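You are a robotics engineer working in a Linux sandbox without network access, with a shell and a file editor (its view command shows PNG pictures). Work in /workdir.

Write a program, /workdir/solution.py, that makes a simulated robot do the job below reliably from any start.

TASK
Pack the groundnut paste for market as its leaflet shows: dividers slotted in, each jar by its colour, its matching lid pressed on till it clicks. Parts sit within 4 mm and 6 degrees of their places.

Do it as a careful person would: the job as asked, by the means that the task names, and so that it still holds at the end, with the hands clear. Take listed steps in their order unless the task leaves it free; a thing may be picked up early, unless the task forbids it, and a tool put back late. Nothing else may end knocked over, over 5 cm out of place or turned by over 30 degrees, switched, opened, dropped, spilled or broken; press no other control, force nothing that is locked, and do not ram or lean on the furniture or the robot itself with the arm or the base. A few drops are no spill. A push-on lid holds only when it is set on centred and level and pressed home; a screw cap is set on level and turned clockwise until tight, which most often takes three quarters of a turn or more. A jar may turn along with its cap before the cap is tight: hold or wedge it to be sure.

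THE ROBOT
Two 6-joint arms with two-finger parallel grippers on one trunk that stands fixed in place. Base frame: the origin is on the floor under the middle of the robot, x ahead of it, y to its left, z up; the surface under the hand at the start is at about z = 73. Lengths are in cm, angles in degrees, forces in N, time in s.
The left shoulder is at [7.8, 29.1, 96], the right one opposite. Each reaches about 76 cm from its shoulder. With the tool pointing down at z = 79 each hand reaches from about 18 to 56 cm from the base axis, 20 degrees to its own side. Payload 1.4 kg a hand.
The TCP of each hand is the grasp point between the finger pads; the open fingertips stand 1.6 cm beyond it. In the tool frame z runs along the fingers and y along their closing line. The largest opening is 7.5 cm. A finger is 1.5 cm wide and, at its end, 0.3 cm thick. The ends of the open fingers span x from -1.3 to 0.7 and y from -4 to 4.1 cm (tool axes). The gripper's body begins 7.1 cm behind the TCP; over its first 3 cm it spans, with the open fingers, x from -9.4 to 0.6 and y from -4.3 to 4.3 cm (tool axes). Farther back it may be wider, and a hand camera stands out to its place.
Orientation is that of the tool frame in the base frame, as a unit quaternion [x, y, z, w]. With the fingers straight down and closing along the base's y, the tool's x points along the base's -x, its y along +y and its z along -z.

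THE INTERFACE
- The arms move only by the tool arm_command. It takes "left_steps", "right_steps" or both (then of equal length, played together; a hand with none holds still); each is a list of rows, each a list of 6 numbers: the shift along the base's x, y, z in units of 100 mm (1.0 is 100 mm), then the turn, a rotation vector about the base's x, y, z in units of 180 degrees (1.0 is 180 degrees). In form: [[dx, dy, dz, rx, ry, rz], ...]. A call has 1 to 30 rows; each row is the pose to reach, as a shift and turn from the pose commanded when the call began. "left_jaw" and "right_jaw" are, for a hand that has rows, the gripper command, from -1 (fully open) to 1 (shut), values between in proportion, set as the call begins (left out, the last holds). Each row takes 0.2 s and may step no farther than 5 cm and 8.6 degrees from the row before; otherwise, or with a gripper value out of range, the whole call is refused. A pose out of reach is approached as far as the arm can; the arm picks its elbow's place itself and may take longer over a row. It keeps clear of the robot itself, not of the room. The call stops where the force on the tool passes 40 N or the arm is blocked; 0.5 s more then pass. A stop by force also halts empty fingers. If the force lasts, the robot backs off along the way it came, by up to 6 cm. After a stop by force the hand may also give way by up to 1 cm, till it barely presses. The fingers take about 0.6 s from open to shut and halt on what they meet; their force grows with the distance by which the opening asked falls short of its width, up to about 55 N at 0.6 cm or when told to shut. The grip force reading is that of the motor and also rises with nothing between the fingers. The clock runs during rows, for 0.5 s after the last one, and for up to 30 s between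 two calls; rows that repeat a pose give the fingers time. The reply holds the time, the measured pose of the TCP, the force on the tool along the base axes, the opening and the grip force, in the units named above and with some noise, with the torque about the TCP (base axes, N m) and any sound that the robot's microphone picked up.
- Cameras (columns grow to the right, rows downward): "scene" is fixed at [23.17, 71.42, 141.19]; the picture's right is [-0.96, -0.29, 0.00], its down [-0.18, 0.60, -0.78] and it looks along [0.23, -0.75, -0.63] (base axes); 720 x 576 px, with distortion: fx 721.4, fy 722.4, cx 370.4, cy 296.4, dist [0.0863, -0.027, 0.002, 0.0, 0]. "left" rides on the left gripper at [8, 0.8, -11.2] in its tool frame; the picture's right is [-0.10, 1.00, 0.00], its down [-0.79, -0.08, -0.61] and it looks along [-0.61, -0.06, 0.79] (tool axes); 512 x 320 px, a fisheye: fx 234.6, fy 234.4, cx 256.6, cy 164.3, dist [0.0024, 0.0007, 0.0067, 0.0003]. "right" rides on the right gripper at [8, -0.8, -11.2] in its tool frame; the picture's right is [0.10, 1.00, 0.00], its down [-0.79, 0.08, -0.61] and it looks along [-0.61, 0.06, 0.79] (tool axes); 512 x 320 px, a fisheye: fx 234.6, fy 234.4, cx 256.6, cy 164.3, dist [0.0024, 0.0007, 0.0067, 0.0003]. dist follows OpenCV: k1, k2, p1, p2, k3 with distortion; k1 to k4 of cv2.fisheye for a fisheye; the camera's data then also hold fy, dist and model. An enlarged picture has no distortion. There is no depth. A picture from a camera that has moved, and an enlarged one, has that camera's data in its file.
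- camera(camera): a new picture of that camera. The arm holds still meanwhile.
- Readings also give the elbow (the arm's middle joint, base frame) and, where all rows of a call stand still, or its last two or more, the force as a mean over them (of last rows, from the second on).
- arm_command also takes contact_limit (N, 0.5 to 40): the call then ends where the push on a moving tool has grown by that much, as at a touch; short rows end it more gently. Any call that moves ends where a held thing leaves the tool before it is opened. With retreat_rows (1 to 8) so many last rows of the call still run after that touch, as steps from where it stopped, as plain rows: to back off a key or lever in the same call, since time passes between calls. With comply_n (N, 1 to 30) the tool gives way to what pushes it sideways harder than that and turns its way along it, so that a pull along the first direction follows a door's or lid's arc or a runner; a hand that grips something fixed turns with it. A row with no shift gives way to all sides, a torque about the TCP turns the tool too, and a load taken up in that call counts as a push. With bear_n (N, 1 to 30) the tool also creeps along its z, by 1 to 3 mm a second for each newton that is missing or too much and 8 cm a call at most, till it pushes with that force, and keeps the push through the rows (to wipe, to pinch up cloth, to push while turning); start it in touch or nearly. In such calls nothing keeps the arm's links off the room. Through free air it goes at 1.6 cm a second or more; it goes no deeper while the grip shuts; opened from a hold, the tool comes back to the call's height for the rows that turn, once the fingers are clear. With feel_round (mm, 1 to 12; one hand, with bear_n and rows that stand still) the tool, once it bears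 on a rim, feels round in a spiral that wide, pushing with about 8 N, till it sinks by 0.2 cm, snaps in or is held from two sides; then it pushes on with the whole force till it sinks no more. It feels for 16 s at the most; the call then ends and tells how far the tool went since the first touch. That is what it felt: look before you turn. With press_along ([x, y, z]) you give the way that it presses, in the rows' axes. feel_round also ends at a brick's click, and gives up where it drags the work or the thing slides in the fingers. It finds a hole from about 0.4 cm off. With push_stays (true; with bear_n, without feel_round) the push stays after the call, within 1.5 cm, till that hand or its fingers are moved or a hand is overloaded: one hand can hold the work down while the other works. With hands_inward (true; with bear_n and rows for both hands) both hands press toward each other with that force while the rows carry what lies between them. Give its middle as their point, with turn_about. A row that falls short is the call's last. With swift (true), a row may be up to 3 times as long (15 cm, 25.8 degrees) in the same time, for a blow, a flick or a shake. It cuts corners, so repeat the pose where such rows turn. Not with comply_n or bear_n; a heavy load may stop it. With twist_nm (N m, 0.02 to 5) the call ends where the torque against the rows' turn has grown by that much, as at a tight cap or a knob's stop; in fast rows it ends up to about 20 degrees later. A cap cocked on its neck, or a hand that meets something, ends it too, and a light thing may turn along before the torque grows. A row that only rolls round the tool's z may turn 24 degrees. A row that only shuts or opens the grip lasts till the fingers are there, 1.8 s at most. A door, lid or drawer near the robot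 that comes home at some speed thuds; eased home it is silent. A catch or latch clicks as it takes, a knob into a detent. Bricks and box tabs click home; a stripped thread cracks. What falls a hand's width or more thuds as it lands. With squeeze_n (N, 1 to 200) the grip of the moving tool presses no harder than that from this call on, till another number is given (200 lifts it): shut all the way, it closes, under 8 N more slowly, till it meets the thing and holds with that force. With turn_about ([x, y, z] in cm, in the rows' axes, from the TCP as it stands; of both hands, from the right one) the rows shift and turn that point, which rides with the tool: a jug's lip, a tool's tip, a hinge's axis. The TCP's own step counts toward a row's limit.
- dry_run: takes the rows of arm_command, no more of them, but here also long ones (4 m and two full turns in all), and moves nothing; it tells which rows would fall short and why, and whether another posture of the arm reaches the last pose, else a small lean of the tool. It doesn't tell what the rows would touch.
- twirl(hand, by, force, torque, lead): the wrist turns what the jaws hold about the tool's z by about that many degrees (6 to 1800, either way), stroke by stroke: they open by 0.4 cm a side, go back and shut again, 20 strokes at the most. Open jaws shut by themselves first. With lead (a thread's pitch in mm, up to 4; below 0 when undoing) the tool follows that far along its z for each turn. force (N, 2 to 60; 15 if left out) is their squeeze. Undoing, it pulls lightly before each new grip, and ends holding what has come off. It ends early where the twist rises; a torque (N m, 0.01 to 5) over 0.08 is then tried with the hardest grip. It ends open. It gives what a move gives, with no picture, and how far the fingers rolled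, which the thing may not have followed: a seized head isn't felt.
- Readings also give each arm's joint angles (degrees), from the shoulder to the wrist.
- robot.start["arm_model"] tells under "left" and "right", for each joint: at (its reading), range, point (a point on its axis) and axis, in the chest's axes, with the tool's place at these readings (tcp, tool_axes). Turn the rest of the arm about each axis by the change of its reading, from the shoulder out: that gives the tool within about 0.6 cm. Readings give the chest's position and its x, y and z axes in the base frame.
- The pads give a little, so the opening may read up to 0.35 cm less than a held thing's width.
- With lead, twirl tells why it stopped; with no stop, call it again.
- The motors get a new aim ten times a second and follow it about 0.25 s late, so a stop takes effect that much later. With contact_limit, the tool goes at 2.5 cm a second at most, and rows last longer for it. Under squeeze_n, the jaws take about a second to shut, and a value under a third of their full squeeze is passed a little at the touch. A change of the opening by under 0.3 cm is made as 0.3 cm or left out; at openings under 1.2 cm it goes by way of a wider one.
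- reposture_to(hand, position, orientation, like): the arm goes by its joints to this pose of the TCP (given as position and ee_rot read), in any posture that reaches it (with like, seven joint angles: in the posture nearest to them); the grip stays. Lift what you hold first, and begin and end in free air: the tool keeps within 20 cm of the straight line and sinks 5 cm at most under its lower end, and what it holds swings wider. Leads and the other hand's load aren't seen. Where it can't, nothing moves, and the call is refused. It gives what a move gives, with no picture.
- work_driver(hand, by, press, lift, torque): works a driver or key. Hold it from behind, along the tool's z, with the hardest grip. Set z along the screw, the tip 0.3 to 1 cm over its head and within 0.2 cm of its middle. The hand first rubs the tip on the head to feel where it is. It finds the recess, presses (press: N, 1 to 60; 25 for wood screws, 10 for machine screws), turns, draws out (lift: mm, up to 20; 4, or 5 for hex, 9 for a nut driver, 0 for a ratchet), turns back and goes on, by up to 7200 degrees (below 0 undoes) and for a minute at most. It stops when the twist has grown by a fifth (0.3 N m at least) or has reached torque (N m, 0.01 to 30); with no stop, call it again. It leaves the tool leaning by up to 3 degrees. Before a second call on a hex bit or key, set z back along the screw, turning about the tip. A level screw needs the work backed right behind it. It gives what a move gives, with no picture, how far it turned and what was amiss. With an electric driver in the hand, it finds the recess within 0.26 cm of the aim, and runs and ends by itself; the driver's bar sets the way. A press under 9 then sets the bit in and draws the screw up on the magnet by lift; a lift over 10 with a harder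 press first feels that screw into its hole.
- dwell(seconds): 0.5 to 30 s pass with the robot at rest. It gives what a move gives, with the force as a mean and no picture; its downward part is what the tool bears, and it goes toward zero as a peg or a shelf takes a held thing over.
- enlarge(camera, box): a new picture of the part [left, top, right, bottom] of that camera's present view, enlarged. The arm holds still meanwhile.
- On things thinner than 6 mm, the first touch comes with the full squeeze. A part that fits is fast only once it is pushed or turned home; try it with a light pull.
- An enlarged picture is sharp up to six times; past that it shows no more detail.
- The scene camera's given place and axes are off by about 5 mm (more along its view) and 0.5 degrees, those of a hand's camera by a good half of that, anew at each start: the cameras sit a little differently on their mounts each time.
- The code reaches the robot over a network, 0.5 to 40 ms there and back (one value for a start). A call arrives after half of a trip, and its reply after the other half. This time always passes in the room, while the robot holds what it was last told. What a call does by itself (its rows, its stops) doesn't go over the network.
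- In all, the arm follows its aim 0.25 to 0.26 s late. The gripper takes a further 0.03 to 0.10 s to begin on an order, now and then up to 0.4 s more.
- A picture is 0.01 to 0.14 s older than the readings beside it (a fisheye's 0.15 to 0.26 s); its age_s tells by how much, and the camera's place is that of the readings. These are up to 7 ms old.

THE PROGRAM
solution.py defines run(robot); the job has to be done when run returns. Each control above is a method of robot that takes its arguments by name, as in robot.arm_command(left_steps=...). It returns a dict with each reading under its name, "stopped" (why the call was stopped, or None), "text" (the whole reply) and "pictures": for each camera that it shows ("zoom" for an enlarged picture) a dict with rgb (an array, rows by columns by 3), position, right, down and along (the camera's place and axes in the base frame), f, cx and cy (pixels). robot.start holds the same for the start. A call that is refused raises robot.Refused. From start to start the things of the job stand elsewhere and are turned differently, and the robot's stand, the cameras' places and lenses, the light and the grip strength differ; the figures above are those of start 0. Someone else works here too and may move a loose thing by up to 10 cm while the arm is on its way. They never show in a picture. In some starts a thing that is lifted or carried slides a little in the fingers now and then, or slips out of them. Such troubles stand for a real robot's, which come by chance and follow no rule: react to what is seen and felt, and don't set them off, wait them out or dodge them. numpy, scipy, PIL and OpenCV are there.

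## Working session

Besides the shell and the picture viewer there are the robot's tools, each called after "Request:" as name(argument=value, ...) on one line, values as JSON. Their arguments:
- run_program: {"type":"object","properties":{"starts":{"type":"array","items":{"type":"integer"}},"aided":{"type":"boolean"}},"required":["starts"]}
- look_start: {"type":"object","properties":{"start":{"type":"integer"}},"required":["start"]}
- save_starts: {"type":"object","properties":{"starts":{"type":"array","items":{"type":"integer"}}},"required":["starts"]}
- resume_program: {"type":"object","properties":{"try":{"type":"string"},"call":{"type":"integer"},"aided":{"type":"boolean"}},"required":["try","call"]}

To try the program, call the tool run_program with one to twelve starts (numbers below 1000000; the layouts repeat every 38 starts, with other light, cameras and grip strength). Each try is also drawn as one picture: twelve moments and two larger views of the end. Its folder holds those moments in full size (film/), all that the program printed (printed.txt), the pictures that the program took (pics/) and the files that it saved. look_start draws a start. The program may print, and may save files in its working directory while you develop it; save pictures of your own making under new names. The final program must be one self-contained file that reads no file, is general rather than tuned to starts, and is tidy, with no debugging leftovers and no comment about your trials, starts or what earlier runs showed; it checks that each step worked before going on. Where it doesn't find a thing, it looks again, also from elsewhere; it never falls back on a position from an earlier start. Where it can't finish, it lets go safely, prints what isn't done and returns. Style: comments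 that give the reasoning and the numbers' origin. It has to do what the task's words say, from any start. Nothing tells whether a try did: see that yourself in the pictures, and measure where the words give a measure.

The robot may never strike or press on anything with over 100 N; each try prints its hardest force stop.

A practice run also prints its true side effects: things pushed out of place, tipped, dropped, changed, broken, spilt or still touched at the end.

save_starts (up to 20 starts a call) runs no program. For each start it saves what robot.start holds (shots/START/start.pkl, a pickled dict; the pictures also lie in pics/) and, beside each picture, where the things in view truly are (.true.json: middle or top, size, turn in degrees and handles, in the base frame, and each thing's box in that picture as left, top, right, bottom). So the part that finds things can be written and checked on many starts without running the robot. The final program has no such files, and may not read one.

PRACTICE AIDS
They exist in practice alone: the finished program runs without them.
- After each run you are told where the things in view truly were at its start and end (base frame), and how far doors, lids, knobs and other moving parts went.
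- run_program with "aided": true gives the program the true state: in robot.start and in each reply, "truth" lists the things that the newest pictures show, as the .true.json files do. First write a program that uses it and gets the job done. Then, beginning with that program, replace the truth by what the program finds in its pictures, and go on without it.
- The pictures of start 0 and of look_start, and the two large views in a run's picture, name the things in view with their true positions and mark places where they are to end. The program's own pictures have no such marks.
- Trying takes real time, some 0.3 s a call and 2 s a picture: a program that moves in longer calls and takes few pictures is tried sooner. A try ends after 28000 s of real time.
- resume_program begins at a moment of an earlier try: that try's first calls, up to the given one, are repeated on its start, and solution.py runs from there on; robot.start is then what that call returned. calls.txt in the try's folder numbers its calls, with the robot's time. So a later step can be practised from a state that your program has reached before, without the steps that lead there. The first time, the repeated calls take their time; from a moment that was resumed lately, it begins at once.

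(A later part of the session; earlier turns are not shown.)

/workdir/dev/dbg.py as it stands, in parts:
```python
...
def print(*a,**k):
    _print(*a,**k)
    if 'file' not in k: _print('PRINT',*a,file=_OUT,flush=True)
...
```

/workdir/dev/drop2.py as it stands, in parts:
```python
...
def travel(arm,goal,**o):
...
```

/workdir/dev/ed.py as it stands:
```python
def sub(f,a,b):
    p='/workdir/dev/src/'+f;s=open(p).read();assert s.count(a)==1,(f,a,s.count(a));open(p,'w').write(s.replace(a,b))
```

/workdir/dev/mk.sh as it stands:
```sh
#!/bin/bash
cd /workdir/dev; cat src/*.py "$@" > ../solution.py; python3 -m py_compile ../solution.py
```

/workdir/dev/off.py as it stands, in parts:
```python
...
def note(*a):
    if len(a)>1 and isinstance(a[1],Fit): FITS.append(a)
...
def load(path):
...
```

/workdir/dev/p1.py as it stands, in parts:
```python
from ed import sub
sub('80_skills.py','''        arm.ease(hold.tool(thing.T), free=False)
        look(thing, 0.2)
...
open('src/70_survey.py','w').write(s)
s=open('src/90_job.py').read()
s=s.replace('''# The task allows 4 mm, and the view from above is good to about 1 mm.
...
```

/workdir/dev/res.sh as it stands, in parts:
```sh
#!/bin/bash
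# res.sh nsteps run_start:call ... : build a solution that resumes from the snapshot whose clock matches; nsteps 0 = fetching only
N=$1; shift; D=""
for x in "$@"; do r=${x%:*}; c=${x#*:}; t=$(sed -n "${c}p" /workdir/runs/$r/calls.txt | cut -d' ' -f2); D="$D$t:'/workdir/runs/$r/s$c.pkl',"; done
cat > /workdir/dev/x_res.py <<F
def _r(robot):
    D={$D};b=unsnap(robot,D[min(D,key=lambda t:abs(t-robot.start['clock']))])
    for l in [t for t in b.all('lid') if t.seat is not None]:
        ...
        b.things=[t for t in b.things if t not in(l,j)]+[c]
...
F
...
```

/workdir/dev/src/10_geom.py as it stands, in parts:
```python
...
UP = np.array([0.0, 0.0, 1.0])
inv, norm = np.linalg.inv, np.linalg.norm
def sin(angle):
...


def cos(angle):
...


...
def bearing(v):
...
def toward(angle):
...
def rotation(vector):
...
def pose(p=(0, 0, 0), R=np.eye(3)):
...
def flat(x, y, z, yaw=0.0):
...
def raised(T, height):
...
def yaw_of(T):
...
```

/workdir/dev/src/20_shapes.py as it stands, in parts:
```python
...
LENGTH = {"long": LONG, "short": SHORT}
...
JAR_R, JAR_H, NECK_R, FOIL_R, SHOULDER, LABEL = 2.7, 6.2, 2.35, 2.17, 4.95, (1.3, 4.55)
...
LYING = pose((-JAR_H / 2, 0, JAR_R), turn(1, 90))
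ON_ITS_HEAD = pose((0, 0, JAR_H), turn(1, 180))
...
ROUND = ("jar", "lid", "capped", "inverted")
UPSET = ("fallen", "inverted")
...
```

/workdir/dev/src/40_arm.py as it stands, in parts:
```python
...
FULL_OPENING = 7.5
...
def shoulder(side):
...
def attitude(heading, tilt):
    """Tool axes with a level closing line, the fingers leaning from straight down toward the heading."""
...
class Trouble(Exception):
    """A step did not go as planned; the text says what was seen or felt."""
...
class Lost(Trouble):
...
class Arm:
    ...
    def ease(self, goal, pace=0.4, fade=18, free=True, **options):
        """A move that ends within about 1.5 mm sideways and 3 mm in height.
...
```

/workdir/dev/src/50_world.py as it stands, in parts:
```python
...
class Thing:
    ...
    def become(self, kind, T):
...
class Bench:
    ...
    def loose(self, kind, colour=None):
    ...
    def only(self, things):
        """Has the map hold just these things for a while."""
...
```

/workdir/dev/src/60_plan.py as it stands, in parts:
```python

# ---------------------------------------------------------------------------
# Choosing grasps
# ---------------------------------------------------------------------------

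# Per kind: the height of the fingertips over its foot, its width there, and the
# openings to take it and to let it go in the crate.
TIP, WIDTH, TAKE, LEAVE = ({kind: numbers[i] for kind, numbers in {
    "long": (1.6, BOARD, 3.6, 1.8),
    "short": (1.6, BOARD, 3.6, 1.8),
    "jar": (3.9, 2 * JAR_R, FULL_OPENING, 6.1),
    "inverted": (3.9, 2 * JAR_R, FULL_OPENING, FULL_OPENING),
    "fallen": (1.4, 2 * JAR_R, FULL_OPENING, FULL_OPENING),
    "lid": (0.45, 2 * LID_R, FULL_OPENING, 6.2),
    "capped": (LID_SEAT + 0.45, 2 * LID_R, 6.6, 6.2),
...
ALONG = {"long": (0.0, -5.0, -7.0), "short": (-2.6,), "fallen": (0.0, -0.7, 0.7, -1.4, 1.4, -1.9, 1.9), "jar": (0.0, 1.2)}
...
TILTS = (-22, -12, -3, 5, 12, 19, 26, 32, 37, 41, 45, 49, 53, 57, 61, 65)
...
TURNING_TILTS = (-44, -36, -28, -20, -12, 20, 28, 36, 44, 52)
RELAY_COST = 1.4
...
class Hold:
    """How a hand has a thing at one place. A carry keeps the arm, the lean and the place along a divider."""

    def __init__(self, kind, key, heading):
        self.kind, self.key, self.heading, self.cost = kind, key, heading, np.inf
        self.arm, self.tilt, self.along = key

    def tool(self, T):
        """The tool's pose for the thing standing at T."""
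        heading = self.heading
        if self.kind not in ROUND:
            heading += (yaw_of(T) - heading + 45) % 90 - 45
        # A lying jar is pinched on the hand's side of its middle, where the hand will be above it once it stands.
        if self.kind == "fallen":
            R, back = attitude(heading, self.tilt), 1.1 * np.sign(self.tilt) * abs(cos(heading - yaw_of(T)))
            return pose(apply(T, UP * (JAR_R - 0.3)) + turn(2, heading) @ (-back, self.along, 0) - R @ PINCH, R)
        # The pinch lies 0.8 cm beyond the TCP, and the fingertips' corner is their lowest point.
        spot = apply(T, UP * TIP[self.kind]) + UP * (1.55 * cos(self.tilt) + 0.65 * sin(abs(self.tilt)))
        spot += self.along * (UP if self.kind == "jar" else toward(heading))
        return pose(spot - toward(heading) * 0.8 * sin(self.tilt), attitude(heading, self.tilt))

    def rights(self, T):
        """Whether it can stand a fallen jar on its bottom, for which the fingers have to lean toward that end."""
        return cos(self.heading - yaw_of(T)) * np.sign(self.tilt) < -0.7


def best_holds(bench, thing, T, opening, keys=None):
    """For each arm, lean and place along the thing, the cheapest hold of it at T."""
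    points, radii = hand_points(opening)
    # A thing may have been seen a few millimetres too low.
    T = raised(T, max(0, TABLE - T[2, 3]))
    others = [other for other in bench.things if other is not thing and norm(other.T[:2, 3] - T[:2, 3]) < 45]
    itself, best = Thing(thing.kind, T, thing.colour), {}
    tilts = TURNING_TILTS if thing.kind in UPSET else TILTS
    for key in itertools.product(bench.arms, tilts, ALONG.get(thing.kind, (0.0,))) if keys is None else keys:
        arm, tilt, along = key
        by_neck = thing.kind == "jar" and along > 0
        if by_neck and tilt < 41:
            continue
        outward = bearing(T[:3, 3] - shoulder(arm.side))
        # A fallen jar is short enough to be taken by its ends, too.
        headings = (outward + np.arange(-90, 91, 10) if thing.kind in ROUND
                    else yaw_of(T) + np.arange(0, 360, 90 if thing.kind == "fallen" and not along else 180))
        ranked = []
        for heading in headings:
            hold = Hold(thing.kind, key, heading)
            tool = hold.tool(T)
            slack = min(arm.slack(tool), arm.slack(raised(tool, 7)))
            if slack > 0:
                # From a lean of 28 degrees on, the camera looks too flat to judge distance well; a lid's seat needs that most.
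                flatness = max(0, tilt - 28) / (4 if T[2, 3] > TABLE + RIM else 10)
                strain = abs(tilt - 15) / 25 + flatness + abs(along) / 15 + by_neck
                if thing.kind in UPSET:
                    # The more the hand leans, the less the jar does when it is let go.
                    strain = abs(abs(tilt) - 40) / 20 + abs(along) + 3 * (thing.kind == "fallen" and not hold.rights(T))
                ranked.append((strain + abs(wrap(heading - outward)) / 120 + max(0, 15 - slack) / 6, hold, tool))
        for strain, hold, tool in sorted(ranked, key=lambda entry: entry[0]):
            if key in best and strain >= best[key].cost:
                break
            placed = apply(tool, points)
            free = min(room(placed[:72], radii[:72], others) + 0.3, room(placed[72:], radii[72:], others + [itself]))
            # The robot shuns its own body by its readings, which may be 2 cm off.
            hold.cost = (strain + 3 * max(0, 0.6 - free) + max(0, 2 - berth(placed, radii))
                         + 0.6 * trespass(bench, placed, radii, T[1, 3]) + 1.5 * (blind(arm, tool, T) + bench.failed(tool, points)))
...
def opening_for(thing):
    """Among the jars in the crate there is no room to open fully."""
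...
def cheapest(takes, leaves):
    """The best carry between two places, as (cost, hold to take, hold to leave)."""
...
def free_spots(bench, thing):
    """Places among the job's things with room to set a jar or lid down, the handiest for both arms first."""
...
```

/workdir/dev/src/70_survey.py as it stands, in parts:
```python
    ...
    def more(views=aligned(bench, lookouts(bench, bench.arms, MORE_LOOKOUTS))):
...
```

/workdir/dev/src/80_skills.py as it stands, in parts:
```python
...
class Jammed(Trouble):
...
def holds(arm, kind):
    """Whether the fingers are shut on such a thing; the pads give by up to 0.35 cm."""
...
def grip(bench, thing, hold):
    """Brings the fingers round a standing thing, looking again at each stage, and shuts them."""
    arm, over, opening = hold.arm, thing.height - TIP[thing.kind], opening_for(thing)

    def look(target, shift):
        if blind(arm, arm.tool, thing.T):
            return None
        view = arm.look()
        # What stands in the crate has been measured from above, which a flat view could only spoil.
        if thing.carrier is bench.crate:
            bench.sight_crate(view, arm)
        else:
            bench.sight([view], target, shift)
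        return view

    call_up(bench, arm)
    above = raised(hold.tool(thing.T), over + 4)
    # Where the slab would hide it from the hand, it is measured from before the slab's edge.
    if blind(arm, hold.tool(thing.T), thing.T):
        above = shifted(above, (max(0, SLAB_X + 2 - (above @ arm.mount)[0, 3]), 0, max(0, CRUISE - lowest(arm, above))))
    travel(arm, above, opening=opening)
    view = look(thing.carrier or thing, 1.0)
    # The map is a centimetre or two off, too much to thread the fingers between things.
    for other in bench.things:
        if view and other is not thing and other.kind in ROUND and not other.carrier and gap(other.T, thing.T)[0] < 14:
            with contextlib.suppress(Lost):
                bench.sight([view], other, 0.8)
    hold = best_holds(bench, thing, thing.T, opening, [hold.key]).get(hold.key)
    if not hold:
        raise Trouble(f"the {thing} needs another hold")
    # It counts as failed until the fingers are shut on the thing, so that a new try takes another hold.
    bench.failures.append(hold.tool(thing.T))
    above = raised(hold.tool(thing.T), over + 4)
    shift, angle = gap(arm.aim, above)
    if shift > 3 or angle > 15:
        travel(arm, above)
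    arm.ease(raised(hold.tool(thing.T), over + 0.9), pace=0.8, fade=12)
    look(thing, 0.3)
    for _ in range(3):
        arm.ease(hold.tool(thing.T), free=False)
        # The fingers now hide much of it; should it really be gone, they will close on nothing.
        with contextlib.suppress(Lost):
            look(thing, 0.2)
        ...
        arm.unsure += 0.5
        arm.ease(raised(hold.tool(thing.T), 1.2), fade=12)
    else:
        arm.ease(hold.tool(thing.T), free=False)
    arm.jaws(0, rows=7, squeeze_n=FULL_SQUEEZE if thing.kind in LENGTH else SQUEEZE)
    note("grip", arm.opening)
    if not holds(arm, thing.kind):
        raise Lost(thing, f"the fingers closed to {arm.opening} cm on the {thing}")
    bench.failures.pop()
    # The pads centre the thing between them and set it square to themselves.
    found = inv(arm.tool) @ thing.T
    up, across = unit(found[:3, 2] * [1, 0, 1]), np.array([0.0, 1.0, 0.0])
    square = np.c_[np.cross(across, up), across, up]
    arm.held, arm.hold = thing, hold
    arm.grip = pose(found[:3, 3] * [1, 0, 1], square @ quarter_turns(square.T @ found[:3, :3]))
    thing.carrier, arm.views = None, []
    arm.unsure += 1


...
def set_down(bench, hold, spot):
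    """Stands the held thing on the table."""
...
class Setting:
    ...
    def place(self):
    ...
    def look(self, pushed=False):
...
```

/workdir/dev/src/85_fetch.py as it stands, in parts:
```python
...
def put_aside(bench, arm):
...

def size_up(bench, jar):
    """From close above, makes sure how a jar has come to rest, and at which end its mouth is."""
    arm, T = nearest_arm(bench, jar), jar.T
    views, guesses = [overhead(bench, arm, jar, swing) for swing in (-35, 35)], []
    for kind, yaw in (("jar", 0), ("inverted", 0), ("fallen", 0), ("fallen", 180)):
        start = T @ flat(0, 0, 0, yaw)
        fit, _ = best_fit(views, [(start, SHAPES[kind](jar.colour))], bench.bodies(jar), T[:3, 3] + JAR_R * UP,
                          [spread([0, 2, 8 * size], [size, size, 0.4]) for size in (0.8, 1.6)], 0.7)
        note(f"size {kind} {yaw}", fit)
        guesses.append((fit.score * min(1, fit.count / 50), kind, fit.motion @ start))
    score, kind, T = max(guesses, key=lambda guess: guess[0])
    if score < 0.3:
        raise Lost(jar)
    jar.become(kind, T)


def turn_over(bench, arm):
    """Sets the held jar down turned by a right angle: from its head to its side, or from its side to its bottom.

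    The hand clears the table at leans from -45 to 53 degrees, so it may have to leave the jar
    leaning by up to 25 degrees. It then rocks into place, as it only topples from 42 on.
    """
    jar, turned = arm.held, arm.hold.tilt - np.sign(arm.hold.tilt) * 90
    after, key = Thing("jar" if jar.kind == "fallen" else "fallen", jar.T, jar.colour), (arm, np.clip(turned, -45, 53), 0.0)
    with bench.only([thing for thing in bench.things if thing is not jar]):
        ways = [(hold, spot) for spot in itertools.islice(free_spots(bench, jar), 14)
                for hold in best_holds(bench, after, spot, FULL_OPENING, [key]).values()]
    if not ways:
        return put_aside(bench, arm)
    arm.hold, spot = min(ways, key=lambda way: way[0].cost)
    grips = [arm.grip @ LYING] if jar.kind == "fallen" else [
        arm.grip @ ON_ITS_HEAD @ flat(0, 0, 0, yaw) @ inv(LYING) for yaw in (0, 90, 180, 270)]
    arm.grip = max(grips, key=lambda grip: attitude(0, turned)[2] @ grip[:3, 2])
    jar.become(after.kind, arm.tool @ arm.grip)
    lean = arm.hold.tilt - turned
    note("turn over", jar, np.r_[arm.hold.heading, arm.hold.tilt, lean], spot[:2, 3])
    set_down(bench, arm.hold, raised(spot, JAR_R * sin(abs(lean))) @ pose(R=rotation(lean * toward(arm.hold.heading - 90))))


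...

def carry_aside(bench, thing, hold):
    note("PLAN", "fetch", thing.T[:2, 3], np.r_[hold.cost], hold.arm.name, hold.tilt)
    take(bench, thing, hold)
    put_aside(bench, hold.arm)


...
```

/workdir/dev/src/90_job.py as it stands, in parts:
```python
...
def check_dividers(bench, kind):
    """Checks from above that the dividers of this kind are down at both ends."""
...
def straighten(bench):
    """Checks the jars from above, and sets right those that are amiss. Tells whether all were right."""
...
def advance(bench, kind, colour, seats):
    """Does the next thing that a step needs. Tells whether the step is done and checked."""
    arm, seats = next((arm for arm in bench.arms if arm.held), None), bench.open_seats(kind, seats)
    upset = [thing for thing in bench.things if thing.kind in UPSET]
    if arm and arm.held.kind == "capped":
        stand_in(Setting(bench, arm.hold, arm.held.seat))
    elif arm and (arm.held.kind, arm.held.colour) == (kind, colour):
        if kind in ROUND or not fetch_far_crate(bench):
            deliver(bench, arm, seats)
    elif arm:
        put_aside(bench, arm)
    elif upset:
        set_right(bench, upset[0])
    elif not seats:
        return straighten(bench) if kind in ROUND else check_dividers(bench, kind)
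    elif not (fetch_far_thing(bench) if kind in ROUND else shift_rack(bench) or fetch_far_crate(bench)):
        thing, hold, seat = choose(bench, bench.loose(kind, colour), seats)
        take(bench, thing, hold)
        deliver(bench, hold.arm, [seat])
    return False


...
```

View /workdir/dev/v/a.png

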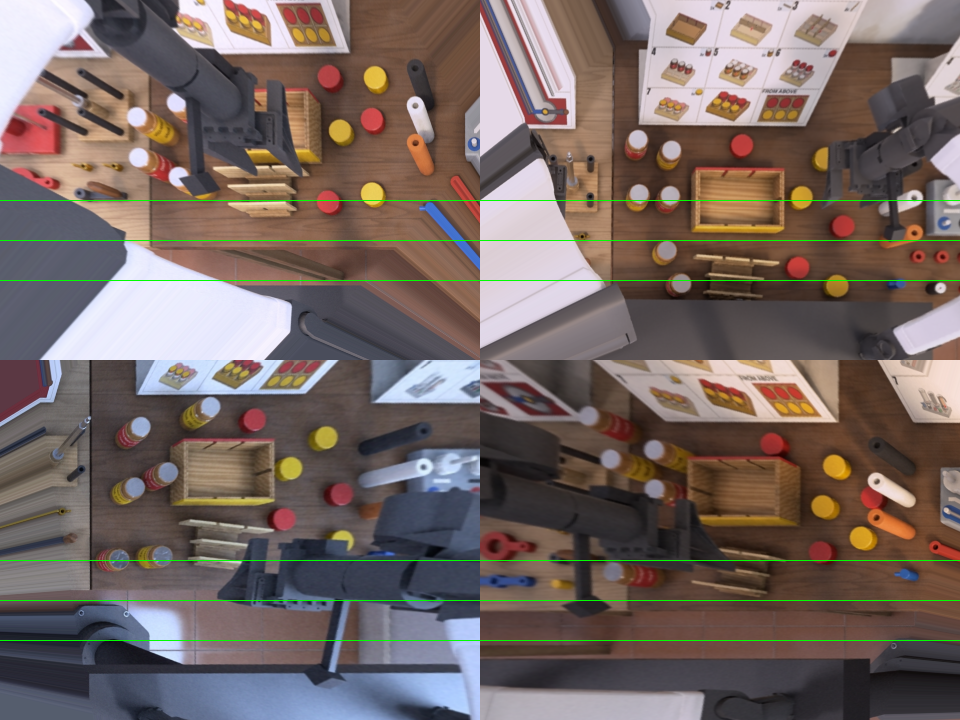

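```bash
cd /workdir/dev; cat > t_ed.py <<'E'
from ed import sub
sub('60_plan.py','''    """How a hand has a thing at one place. A carry keeps the arm, the lean and the place along a divider."""

    def __init__(self, kind, key, heading):
        self.kind, self.key, self.heading, self.cost = kind, key, heading, np.inf
        self.arm, self.tilt, self.along = key
''','''    """How a hand has a thing at one place. Its key is what a carry keeps; see `all_keys`."""

    def __init__(self, kind, key, heading):
        self.kind, self.key, self.heading, self.cost = kind, key, heading, np.inf
        self.arm, self.tilt, self.along = key[:3]
''')
sub('60_plan.py','''    def rights(self, T):
        """Whether it can stand a fallen jar on its bottom, for which the fingers have to lean toward that end."""
        return cos(self.heading - yaw_of(T)) * np.sign(self.tilt) < -0.7


def best_holds(bench, thing, T, opening, keys=None):
    """For each arm, lean and place along the thing, the cheapest hold of it at T."""
''','''
def all_keys(arms, kind):
    """The arm, its lean, the place along the thing and, on a fallen jar, the heading counted from its mouth."""
    keys = list(itertools.product(arms, TURNING_TILTS if kind in UPSET else TILTS, ALONG.get(kind, (0.0,))))
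    if kind == "fallen":
        # It is short enough to be taken by its ends, too.
        return [(*key, facing) for key in keys for facing in range(0, 360, 180 if key[2] else 90)]
    # The neck is only worth it for a hand that lies flat.
    return [key for key in keys if not (kind == "jar" and key[2] and key[1] < 41)]


def best_holds(bench, thing, T, opening, keys=None):
    """For each key, the cheapest hold of the thing at T."""
''')
sub('60_plan.py','''    tilts = TURNING_TILTS if thing.kind in UPSET else TILTS
    for key in itertools.product(bench.arms, tilts, ALONG.get(thing.kind, (0.0,))) if keys is None else keys:
        arm, tilt, along = key
        by_neck = thing.kind == "jar" and along > 0
        if by_neck and tilt < 41:
            continue
        outward = bearing(T[:3, 3] - shoulder(arm.side))
        # A fallen jar is short enough to be taken by its ends, too.
        headings = (outward + np.arange(-90, 91, 10) if thing.kind in ROUND
                    else yaw_of(T) + np.arange(0, 360, 90 if thing.kind == "fallen" and not along else 180))
''','''    for key in all_keys(bench.arms, thing.kind) if keys is None else keys:
        arm, tilt, along, *facing = key
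        outward = bearing(T[:3, 3] - shoulder(arm.side))
        headings = outward + np.arange(-90, 91, 10) if thing.kind in ROUND else yaw_of(T) + np.array(facing or (0, 180))
''')
sub('60_plan.py','''                strain = abs(tilt - 15) / 25 + flatness + abs(along) / 15 + by_neck
                if thing.kind in UPSET:
                    # The more the hand leans, the less the jar does when it is let go.
                    strain = abs(abs(tilt) - 40) / 20 + abs(along) + 3 * (thing.kind == "fallen" and not hold.rights(T))
''','''                strain = abs(tilt - 15) / 25 + flatness + abs(along) / (15 if thing.kind in LENGTH else 1.1)
''')
s=open('src/85_fetch.py').read()
a,b=s.index('def turn_over('),s.index('def carry_aside(')
s=s[:a]+s[b:]
a,b=s.index('def size_up('),s.index('def carry_aside(')
size=s[a:b];s=s[:a]+s[b:]
open('src/85_fetch.py','w').write(s)
open('src/87_upset.py','w').write('''

# ---------------------------------------------------------------------------
# Standing a dropped jar up again
# ---------------------------------------------------------------------------

# The hand clears the table at these leans, though its wrist seldom lets it lean back far.
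LEAVING_TILTS = (-45, -37, -29, -21, -13, 41, 49, 57)
# A jar that is let go leaning by so much rocks into place, as it only topples from 42 degrees on.
MOST_LEAN = 26


'''+size+'''def turns_it(key):
    """To stand a fallen jar on its bottom, the fingers have to lean toward that end."""
    _, tilt, _, *facing = key
    return facing in ([], [180 if tilt > 0 else 0])


def lean_left(first, second):
    """By how much the hand's turn from one hold to the other falls short of a right angle."""
    return second.tilt - first.tilt + 90 * np.sign(first.tilt)


def plan_turn(bench, jar, takes):
    """The best next carry of an upset jar, as (hold to take, hold to leave, spot), or None.

    It is turned by a right angle: from its head to its side, or from its side to its bottom.
    If no hand can do that from where it lies, it is first laid where and how one can.
    """
    def places(thing):
        return [spot @ flat(0, 0, 0, yaw) for spot in spots for yaw in ((0,) if thing.kind in ROUND else range(0, 360, 30))]

    def best_turn(holds):
        # Setting down on the bare table needs little care.
        return min(((first.cost + 0.3 * second.cost + abs(lean_left(first, second)) / 10, (first, second, spot))
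                    for first in holds.values() if turns_it(first.key) for second, spot in leaves
                    if second.arm is first.arm and abs(lean_left(first, second)) <= MOST_LEAN),
                   key=lambda way: way[0], default=(np.inf, None))

    turned = Thing("jar" if jar.kind == "fallen" else "fallen", jar.T, jar.colour)
    with bench.only([thing for thing in bench.things if thing is not jar]):
        spots = list(itertools.islice(free_spots(bench, jar), 14))
        keys = list(itertools.product(bench.arms, LEAVING_TILTS, [0.0]))
        leaves = [(hold, T) for T in places(turned) for hold in best_holds(bench, turned, T, FULL_OPENING, keys).values()]
        ways = [best_turn(takes)]
        if not ways[0][1]:
            keys = [key for key in all_keys(bench.arms, jar.kind) if turns_it(key) and not key[2]]
            for T in places(jar):
                later = best_turn(best_holds(bench, jar, T, FULL_OPENING, keys))[0]
                if later < min(way[0] for way in ways):
                    cost, first, second = cheapest(takes, best_holds(bench, jar, T, FULL_OPENING, list(takes)))
                    ways.append((later + cost / 2, (first, second, T)))
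    return min(ways, key=lambda way: way[0])[1]


def turn_over(bench, arm):
    """Sets the upset jar in this hand down again, turned if that can be."""
    jar, plan = arm.held, plan_turn(bench, arm.held, {arm.hold.key: arm.hold})
    if not plan:
        raise Trouble(f"there is no room to put the {jar} down")
    first, second, spot = plan
    note("turn over", jar, second.kind, np.r_[second.heading, second.tilt, lean_left(first, second)], spot[:2, 3], yaw_of(spot))
    if second.kind != jar.kind:
        grips = [arm.grip @ LYING] if jar.kind == "fallen" else [
            arm.grip @ ON_ITS_HEAD @ flat(0, 0, 0, yaw) @ inv(LYING) for yaw in (0, 90, 180, 270)]
        lean = lean_left(first, second)
        arm.hold, arm.grip = second, max(grips, key=lambda grip: attitude(0, second.tilt - lean)[2] @ grip[:3, 2])
        jar.become(second.kind, arm.tool @ arm.grip)
        spot = pose(spot[:3, 3] + JAR_R * sin(abs(lean)) * UP, rotation(lean * toward(second.heading - 90)) @ spot[:3, :3])
    set_down(bench, second, spot)


def set_right(bench, jar):
    """Does the next thing that an upset jar needs. Tells whether there was room; packing the others makes more."""
    size_up(bench, jar)
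    if jar.kind == "jar":
        return True
    takes = best_holds(bench, jar, jar.T, FULL_OPENING)
    plan = takes and plan_turn(bench, jar, takes)
    if plan:
        hold = plan[0]
        note("PLAN", "stand up " + jar.kind, jar.T[:3, 3], np.r_[yaw_of(jar.T), hold.heading, hold.along, hold.cost], hold.arm.name, hold.tilt)
        grip(bench, jar, hold)
        hold.arm.ease(raised(hold.arm.tool, 3), fade=8)
        turn_over(bench, hold.arm)
    return bool(plan)
''')
sub('90_job.py','''    elif arm:
        put_aside(bench, arm)
    elif upset:
        set_right(bench, upset[0])
    elif not seats:
        return straighten(bench) if kind in ROUND else check_dividers(bench, kind)
''','''    elif arm:
        (turn_over if arm.held.kind in UPSET else put_aside)(bench, arm)
    elif any(set_right(bench, jar) for jar in upset):
        pass
    elif not seats:
        return straighten(bench) if kind in ROUND else check_dividers(bench, kind)
    elif upset and not bench.loose(kind, colour):
        raise Lost(upset[0], f"the {upset[0]} can't be stood up where it lies")
''')
sub('80_skills.py','''    arm, over, opening = hold.arm, thing.height - TIP[thing.kind], opening_for(thing)
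''','''    arm, over, opening = hold.arm, thing.height - TIP[thing.kind], opening_for(thing)
''')
sub('80_skills.py','''    travel(arm, above, opening=opening)
    view = look(thing.carrier or thing, 1.0)
''','''    # It counts as failed until the fingers are shut on the thing, so that a new try takes another hold.
    bench.failures.append(hold.tool(thing.T))
    travel(arm, above, opening=opening)
    view = look(thing.carrier or thing, 1.0)
''')
sub('80_skills.py','''    hold = best_holds(bench, thing, thing.T, opening, [hold.key]).get(hold.key)
    if not hold:
        raise Trouble(f"the {thing} needs another hold")
    # It counts as failed until the fingers are shut on the thing, so that a new try takes another hold.
    bench.failures.append(hold.tool(thing.T))
''','''    bench.failures.pop()
    hold = best_holds(bench, thing, thing.T, opening, [hold.key]).get(hold.key)
    if not hold:
        raise Trouble(f"the {thing} needs another hold")
    bench.failures.append(hold.tool(thing.T))
''')
E
python3 t_ed.py; cat > t_su.py <<'E'
from off import *
import time
for f in sorted(glob.glob('/workdir/runs/0[45]*/s[0-9]*.pkl')):
    d=pickle.load(open(f,'rb'))
    if not any(t[0] in UPSET for t in d['things']) or ('055_start154' in f and d['n']>490): continue
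    b=load(f);jar=next(t for t in b.things if t.kind in UPSET);t0=time.time()
    takes=best_holds(b,jar,jar.T,7.5);p=takes and plan_turn(b,jar,takes)
    print(f[14:],jar.kind,jar.T[:3,3].round(),round(yaw_of(jar.T)),'->',p and (p[0].arm.name[0],p[0].key[1:],round(float(p[0].cost),1),p[1].kind,p[1].tilt,round(float(p[1].cost),1),p[2][:2,3],round(yaw_of(p[2]))),round(time.time()-t0))
E
python3 t_su.py
```

```text
041_start20/s260.pkl fallen [45. 22. 73.] 86 -> ('l', (28, 0.0, 180), 1.2, 'jar', -45, 3.1, array([29.2, 20. ]), 0) 1
049_start91/s579.pkl fallen [45. 13. 73.] 122 -> ('l', (28, 0.0, 180), 0.8, 'jar', -45, 3.1, array([42., 12.]), 0) 1
049_start91/s751.pkl fallen [ 73. -13.  78.] -176 -> ('r', (52, 0.0, 180), 7.6, 'jar', -37, 2.8, array([37.2, -7.2]), 0) 1
050_start0/s695.pkl fallen [ 72. -12.  77.] -6 -> ('r', (52, 0.0, 0), 5.2, 'fallen', 52, 4.5, array([ 45.2, -15.2]), 90) 1
050_start0/s829.pkl fallen [ 72. -12.  77.] -5 -> ('r', (52, 0.0, 0), 4.9, 'fallen', 52, 4.5, array([ 45.2, -15.2]), 90) 1
050_start14/s327.pkl fallen [47. 27. 73.] -166 -> ('l', (-12, 1.4, 180), 5.6, 'fallen', -12, 2.5, array([35.6, 20. ]), 180) 1
050_start14/s365.pkl fallen [29. 37. 73.] -173 -> ('l', (20, 0.0, 270), 0.9, 'fallen', 20, 0.9, array([51.6, 37.6]), 180) 1
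050_start14/s399.pkl fallen [31. 22. 73.] 1 -> ('l', (-20, -0.7, 0), 2.2, 'jar', 57, 4.6, array([35.6,  0.8]), 0) 1
050_start5/s510.pkl inverted [28. 23. 73.] -2 -> ('r', (28, 0.0), 0.5, 'fallen', -45, 4.5, array([42. , -8.8]), 150) 1
050_start5/s539.pkl inverted [42. -2. 73.] -51 -> ('l', (28, 0.0), 0.5, 'fallen', -45, 4.1, array([34. , 24.8]), 60) 2
050_start5/s833.pkl inverted [43. 14. 73.] -1 -> ('l', (20, 0.0), 2.3, 'fallen', -45, 4.1, array([34. , 24.8]), 60) 2
050_start5/s859.pkl inverted [43. 13. 72.] 5 -> ('r', (28, 0.0), 1.2, 'fallen', -37, 3.2, array([42. , -2.4]), 120) 2
050_start8/s253.pkl fallen [47. 29. 73.] 96 -> ('l', (20, 0.0, 180), 0.9, 'jar', -45, 3.6, array([40.4, 37.6]), 0) 1
051_start127/s292.pkl fallen [69.  9. 73.] 135 -> ('l', (44, 0.0, 180), 6.5, 'fallen', 44, 3.4, array([42. , -5.6]), -150) 1
055_start154/s394.pkl fallen [63.  5. 73.] 80 -> ('l', (36, 0.0, 270), 2.1, 'fallen', 36, 1.9, array([51.6,  5.6]), 90) 1
055_start154/s423.pkl fallen [51.  6. 73.] 90 -> ('l', (-12, 0.0, 0), 4.9, 'jar', 57, 4.6, array([51.6,  5.6]), 0) 1
055_start154/s451.pkl fallen [52.  4. 73.] 179 -> ('r', (28, 0.7, 180), 1.5, 'jar', -45, 8.1, array([ 46.8, -28. ]), 0) 1
055_start154/s484.pkl fallen [52.  4. 73.] 178 -> ('r', (28, 0.0, 180), 1.1, 'jar', -45, 8.1, array([ 46.8, -28. ]), 0) 1
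```

```bash
cd /workdir/dev; cat > t_ed.py <<'E'
from ed import sub
sub('87_upset.py','''        # Setting down on the bare table needs little care.
        return min(((first.cost + 0.3 * second.cost''','''        return min(((first.cost + 0.6 * second.cost''')
sub('87_upset.py','''        ways = [best_turn(takes)]
        if not ways[0][1]:
            keys = [key for key in all_keys(bench.arms, jar.kind) if turns_it(key) and not key[2]]
            for T in places(jar):
                later = best_turn(best_holds(bench, jar, T, FULL_OPENING, keys))[0]
                if later < min(way[0] for way in ways):
                    cost, first, second = cheapest(takes, best_holds(bench, jar, T, FULL_OPENING, list(takes)))
                    ways.append((later + cost / 2, (first, second, T)))
''','''        ways, keys = [best_turn(takes)], [key for key in all_keys(bench.arms, jar.kind) if turns_it(key) and not key[2]]
        for T in places(jar):
            later = best_turn(best_holds(bench, jar, T, FULL_OPENING, keys))[0] + RELAY_COST
            if later < min(way[0] for way in ways):
                cost, first, second = cheapest(takes, best_holds(bench, jar, T, FULL_OPENING, list(takes)))
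                ways.append((later + 0.8 * cost, (first, second, T)))
''')
sub('87_upset.py','''    If no hand can do that from where it lies, it is first laid where and how one can.''','''    If no hand can do that well from where it lies, it is first laid where and how one can.''')
E
python3 t_ed.py; python3 t_su.py | tail -6; ./res.sh 2 055_start154:394
```

```text
050_start8/s253.pkl fallen [47. 29. 73.] 96 -> ('l', (20, 0.0, 180), 0.9, 'jar', -45, 3.6, array([40.4, 37.6]), 0) 2
051_start127/s292.pkl fallen [69.  9. 73.] 135 -> ('l', (44, 0.0, 180), 6.5, 'fallen', 44, 3.4, array([42. , -5.6]), -150) 1
055_start154/s394.pkl fallen [63.  5. 73.] 80 -> ('l', (36, 0.0, 270), 2.1, 'fallen', 36, 1.9, array([51.6,  5.6]), 90) 1
055_start154/s423.pkl fallen [51.  6. 73.] 90 -> ('l', (20, 0.0, 180), 1.4, 'fallen', 20, 0.4, array([51.6,  5.6]), 180) 1
055_start154/s451.pkl fallen [52.  4. 73.] 179 -> ('r', (36, 0.7, 180), 2.6, 'jar', -29, 2.5, array([ 46.8, -28. ]), 0) 1
055_start154/s484.pkl fallen [52.  4. 73.] 178 -> ('r', (36, 0.0, 180), 2.2, 'jar', -29, 2.5, array([ 46.8, -28. ]), 0) 1
```

Request:
resume_program(try="055_start154", call=394, aided=true)

```text
start 154: the program ran to its end; ended at 1681 s after 419 calls; force stops 0; side effects: none; picture: runs/056_start154/film.png
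truly, at the start (base frame, cm): market crate middle [55.8, -10.1, 75.3], turned -89.0 degrees; long divider middle [45.2, -8.3, 75.6], turned -89.0 degrees; short divider middle [36.8, -8.4, 75.6], turned -89.0 degrees; short divider middle [41.0, -8.3, 75.6], turned -89.0 degrees; smooth paste jar middle [67.3, 6.6, 76.1], turned -162.0 degrees; smooth paste jar middle [55.5, 17.1, 76.1], turned -84.0 degrees; smooth paste jar middle [42.0, 7.7, 76.1], turned -59.0 degrees; crunchy paste jar middle [69.7, 16.1, 76.1], turned -168.0 degrees; crunchy paste jar middle [58.8, 8.0, 76.1], turned -75.0 degrees; crunchy paste jar middle [46.4, 16.7, 76.1], turned -51.0 degrees; jar lid middle [68.7, -34.7, 73.8], turned 174.0 degrees; jar lid middle [55.8, -26.2, 73.8], turned -1.0 degrees; jar lid middle [40.5, -34.0, 73.8], turned -1.0 degrees; jar lid middle [68.9, -23.6, 73.8], turned -20.0 degrees; jar lid middle [58.6, -33.9, 73.8], turned 94.0 degrees; jar lid middle [38.6, -23.2, 73.8], turned 176.0 degrees
truly, at the end (base frame, cm): market crate middle [49.6, -10.4, 75.3], turned -91.0 degrees; long divider middle [49.6, -10.4, 75.6], turned -91.0 degrees; short divider middle [49.5, -13.7, 75.6], turned 179.0 degrees; short divider middle [49.7, -7.2, 75.6], turned 179.0 degrees; smooth paste jar middle [46.4, -17.0, 76.9], turned 170.0 degrees; smooth paste jar middle [46.3, -3.4, 76.9], turned -128.0 degrees; smooth paste jar middle [46.0, -10.6, 76.9], turned -61.0 degrees; crunchy paste jar middle [52.6, -17.0, 76.9], turned -161.0 degrees; crunchy paste jar middle [52.7, -10.7, 76.9], turned 115.0 degrees; crunchy paste jar middle [53.4, -4.2, 76.9], turned -100.0 degrees; jar lid middle [68.7, -34.7, 73.8], turned 174.0 degrees; jar lid middle [55.8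, -26.2, 73.8], turned -1.0 degrees; jar lid middle [40.5, -34.0, 73.8], turned -1.0 degrees; jar lid middle [68.9, -23.6, 73.8], turned -20.0 degrees; jar lid middle [58.6, -33.9, 73.8], turned 94.0 degrees; jar lid middle [38.6, -23.2, 73.8], turned 176.0 degrees
Trouble: the left arm was stopped: stopped in row 10 (left hand): the held thing left the tool; the commanded pose is now the measured one.
```

```bash
cd /workdir/dev; grep -E "PLAN|TROUBLE|turn over|JUDGE|END|RELAY" ../runs/056_start154/log.txt | cut -c1-150; sed -n '/^def plan_turn/,/^def turn_over/p' src/87_upset.py | head -40
```

```text
PLAN stand up fallen [62.95  5.02 72.74] [ 80.01 350.01   0.     2.18] left 36 call 402
  turn over red jar on its side fallen [360.  36.  90.] [51.6  5.6] 90.0
PLAN stand up fallen [51.36  5.68 72.99] [ 90.18 270.18   0.     1.32] left 20 call 435
  turn over red jar on its side fallen [360.  20.  90.] [51.6  5.6] 180.0
PLAN stand up fallen [51.72  4.24 72.89] [178.92 358.92   0.7    2.59] right 36 call 468
  turn over red jar on its side jar [ 92.81 -29.    25.  ] [ 46.8 -28. ] 0.0
PLAN red jar [47.45 16.87] [-6.6  3.3] left 32 0.0 2 4.8 call 490
PLAN red jar [ 47.06 -27.96] [0.  3.3] right 19 0.0 3 0.7 call 530
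PLAN red jar [70.83 15.99] [6.6 3.3] left 49 0.0 -32 12.0 call 565
  RELAY [51.6  5.6]
PLAN red jar [51.67  5.67] [6.6 3.3] right 32 0.0 38 2.4 call 596
PLAN yellow jar [56.74 16.98] [-6.6 -3.3] left 26 0.0 -4 2.7 call 656
TROUBLE the left arm was stopped: stopped in row 10 (left hand): the held thing left the tool; the commanded pose is now the measured one [('take', 17
PLAN yellow jar [57.5  16.32] [-6.6 -3.3] left 26 0.0 -5 2.3 call 683
PLAN yellow jar [68.53  5.7 ] [ 6.6 -3.3] left 49 0.0 -21 6.9 call 723
PLAN yellow jar [42.99  7.49] [ 0.  -3.3] right 19 0.0 45 0.6 call 758
JUDGE 9  l0/-0 s0/-0 s1/-0 j2/0 j4/0 j4/0! j2/0 j3/0 j5/0!
END calls 813 clock 1681.2 real 1149 cpu 115
def plan_turn(bench, jar, takes):
    """The best next carry of an upset jar, as (hold to take, hold to leave, spot), or None.

    It is turned by a right angle: from its head to its side, or from its side to its bottom.
    If no hand can do that well from where it lies, it is first laid where and how one can.
    """
    def places(thing):
        return [spot @ flat(0, 0, 0, yaw) for spot in spots for yaw in ((0,) if thing.kind in ROUND else range(0, 360, 30))]

    def best_turn(holds):
        return min(((first.cost + 0.6 * second.cost + abs(lean_left(first, second)) / 10, (first, second, spot))
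                    for first in holds.values() if turns_it(first.key) for second, spot in leaves
                    if second.arm is first.arm and abs(lean_left(first, second)) <= MOST_LEAN),
                   key=lambda way: way[0], default=(np.inf, None))

    turned = Thing("jar" if jar.kind == "fallen" else "fallen", jar.T, jar.colour)
    with bench.only([thing for thing in bench.things if thing is not jar]):
        spots = list(itertools.islice(free_spots(bench, jar), 14))
        keys = list(itertools.product(bench.arms, LEAVING_TILTS, [0.0]))
        leaves = [(hold, T) for T in places(turned) for hold in best_holds(bench, turned, T, FULL_OPENING, keys).values()]
        ways, keys = [best_turn(takes)], [key for key in all_keys(bench.arms, jar.kind) if turns_it(key) and not key[2]]
        for T in places(jar):
            later = best_turn(best_holds(bench, jar, T, FULL_OPENING, keys))[0] + RELAY_COST
            if later < min(way[0] for way in ways):
                cost, first, second = cheapest(takes, best_holds(bench, jar, T, FULL_OPENING, list(takes)))
                ways.append((later + 0.8 * cost, (first, second, T)))
    return min(ways, key=lambda way: way[0])[1]


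def turn_over(bench, arm):
```

```bash
cd /workdir/dev; cp -r src src_bak11; ./mk.sh dbg.py
```

```text
(no output)
```

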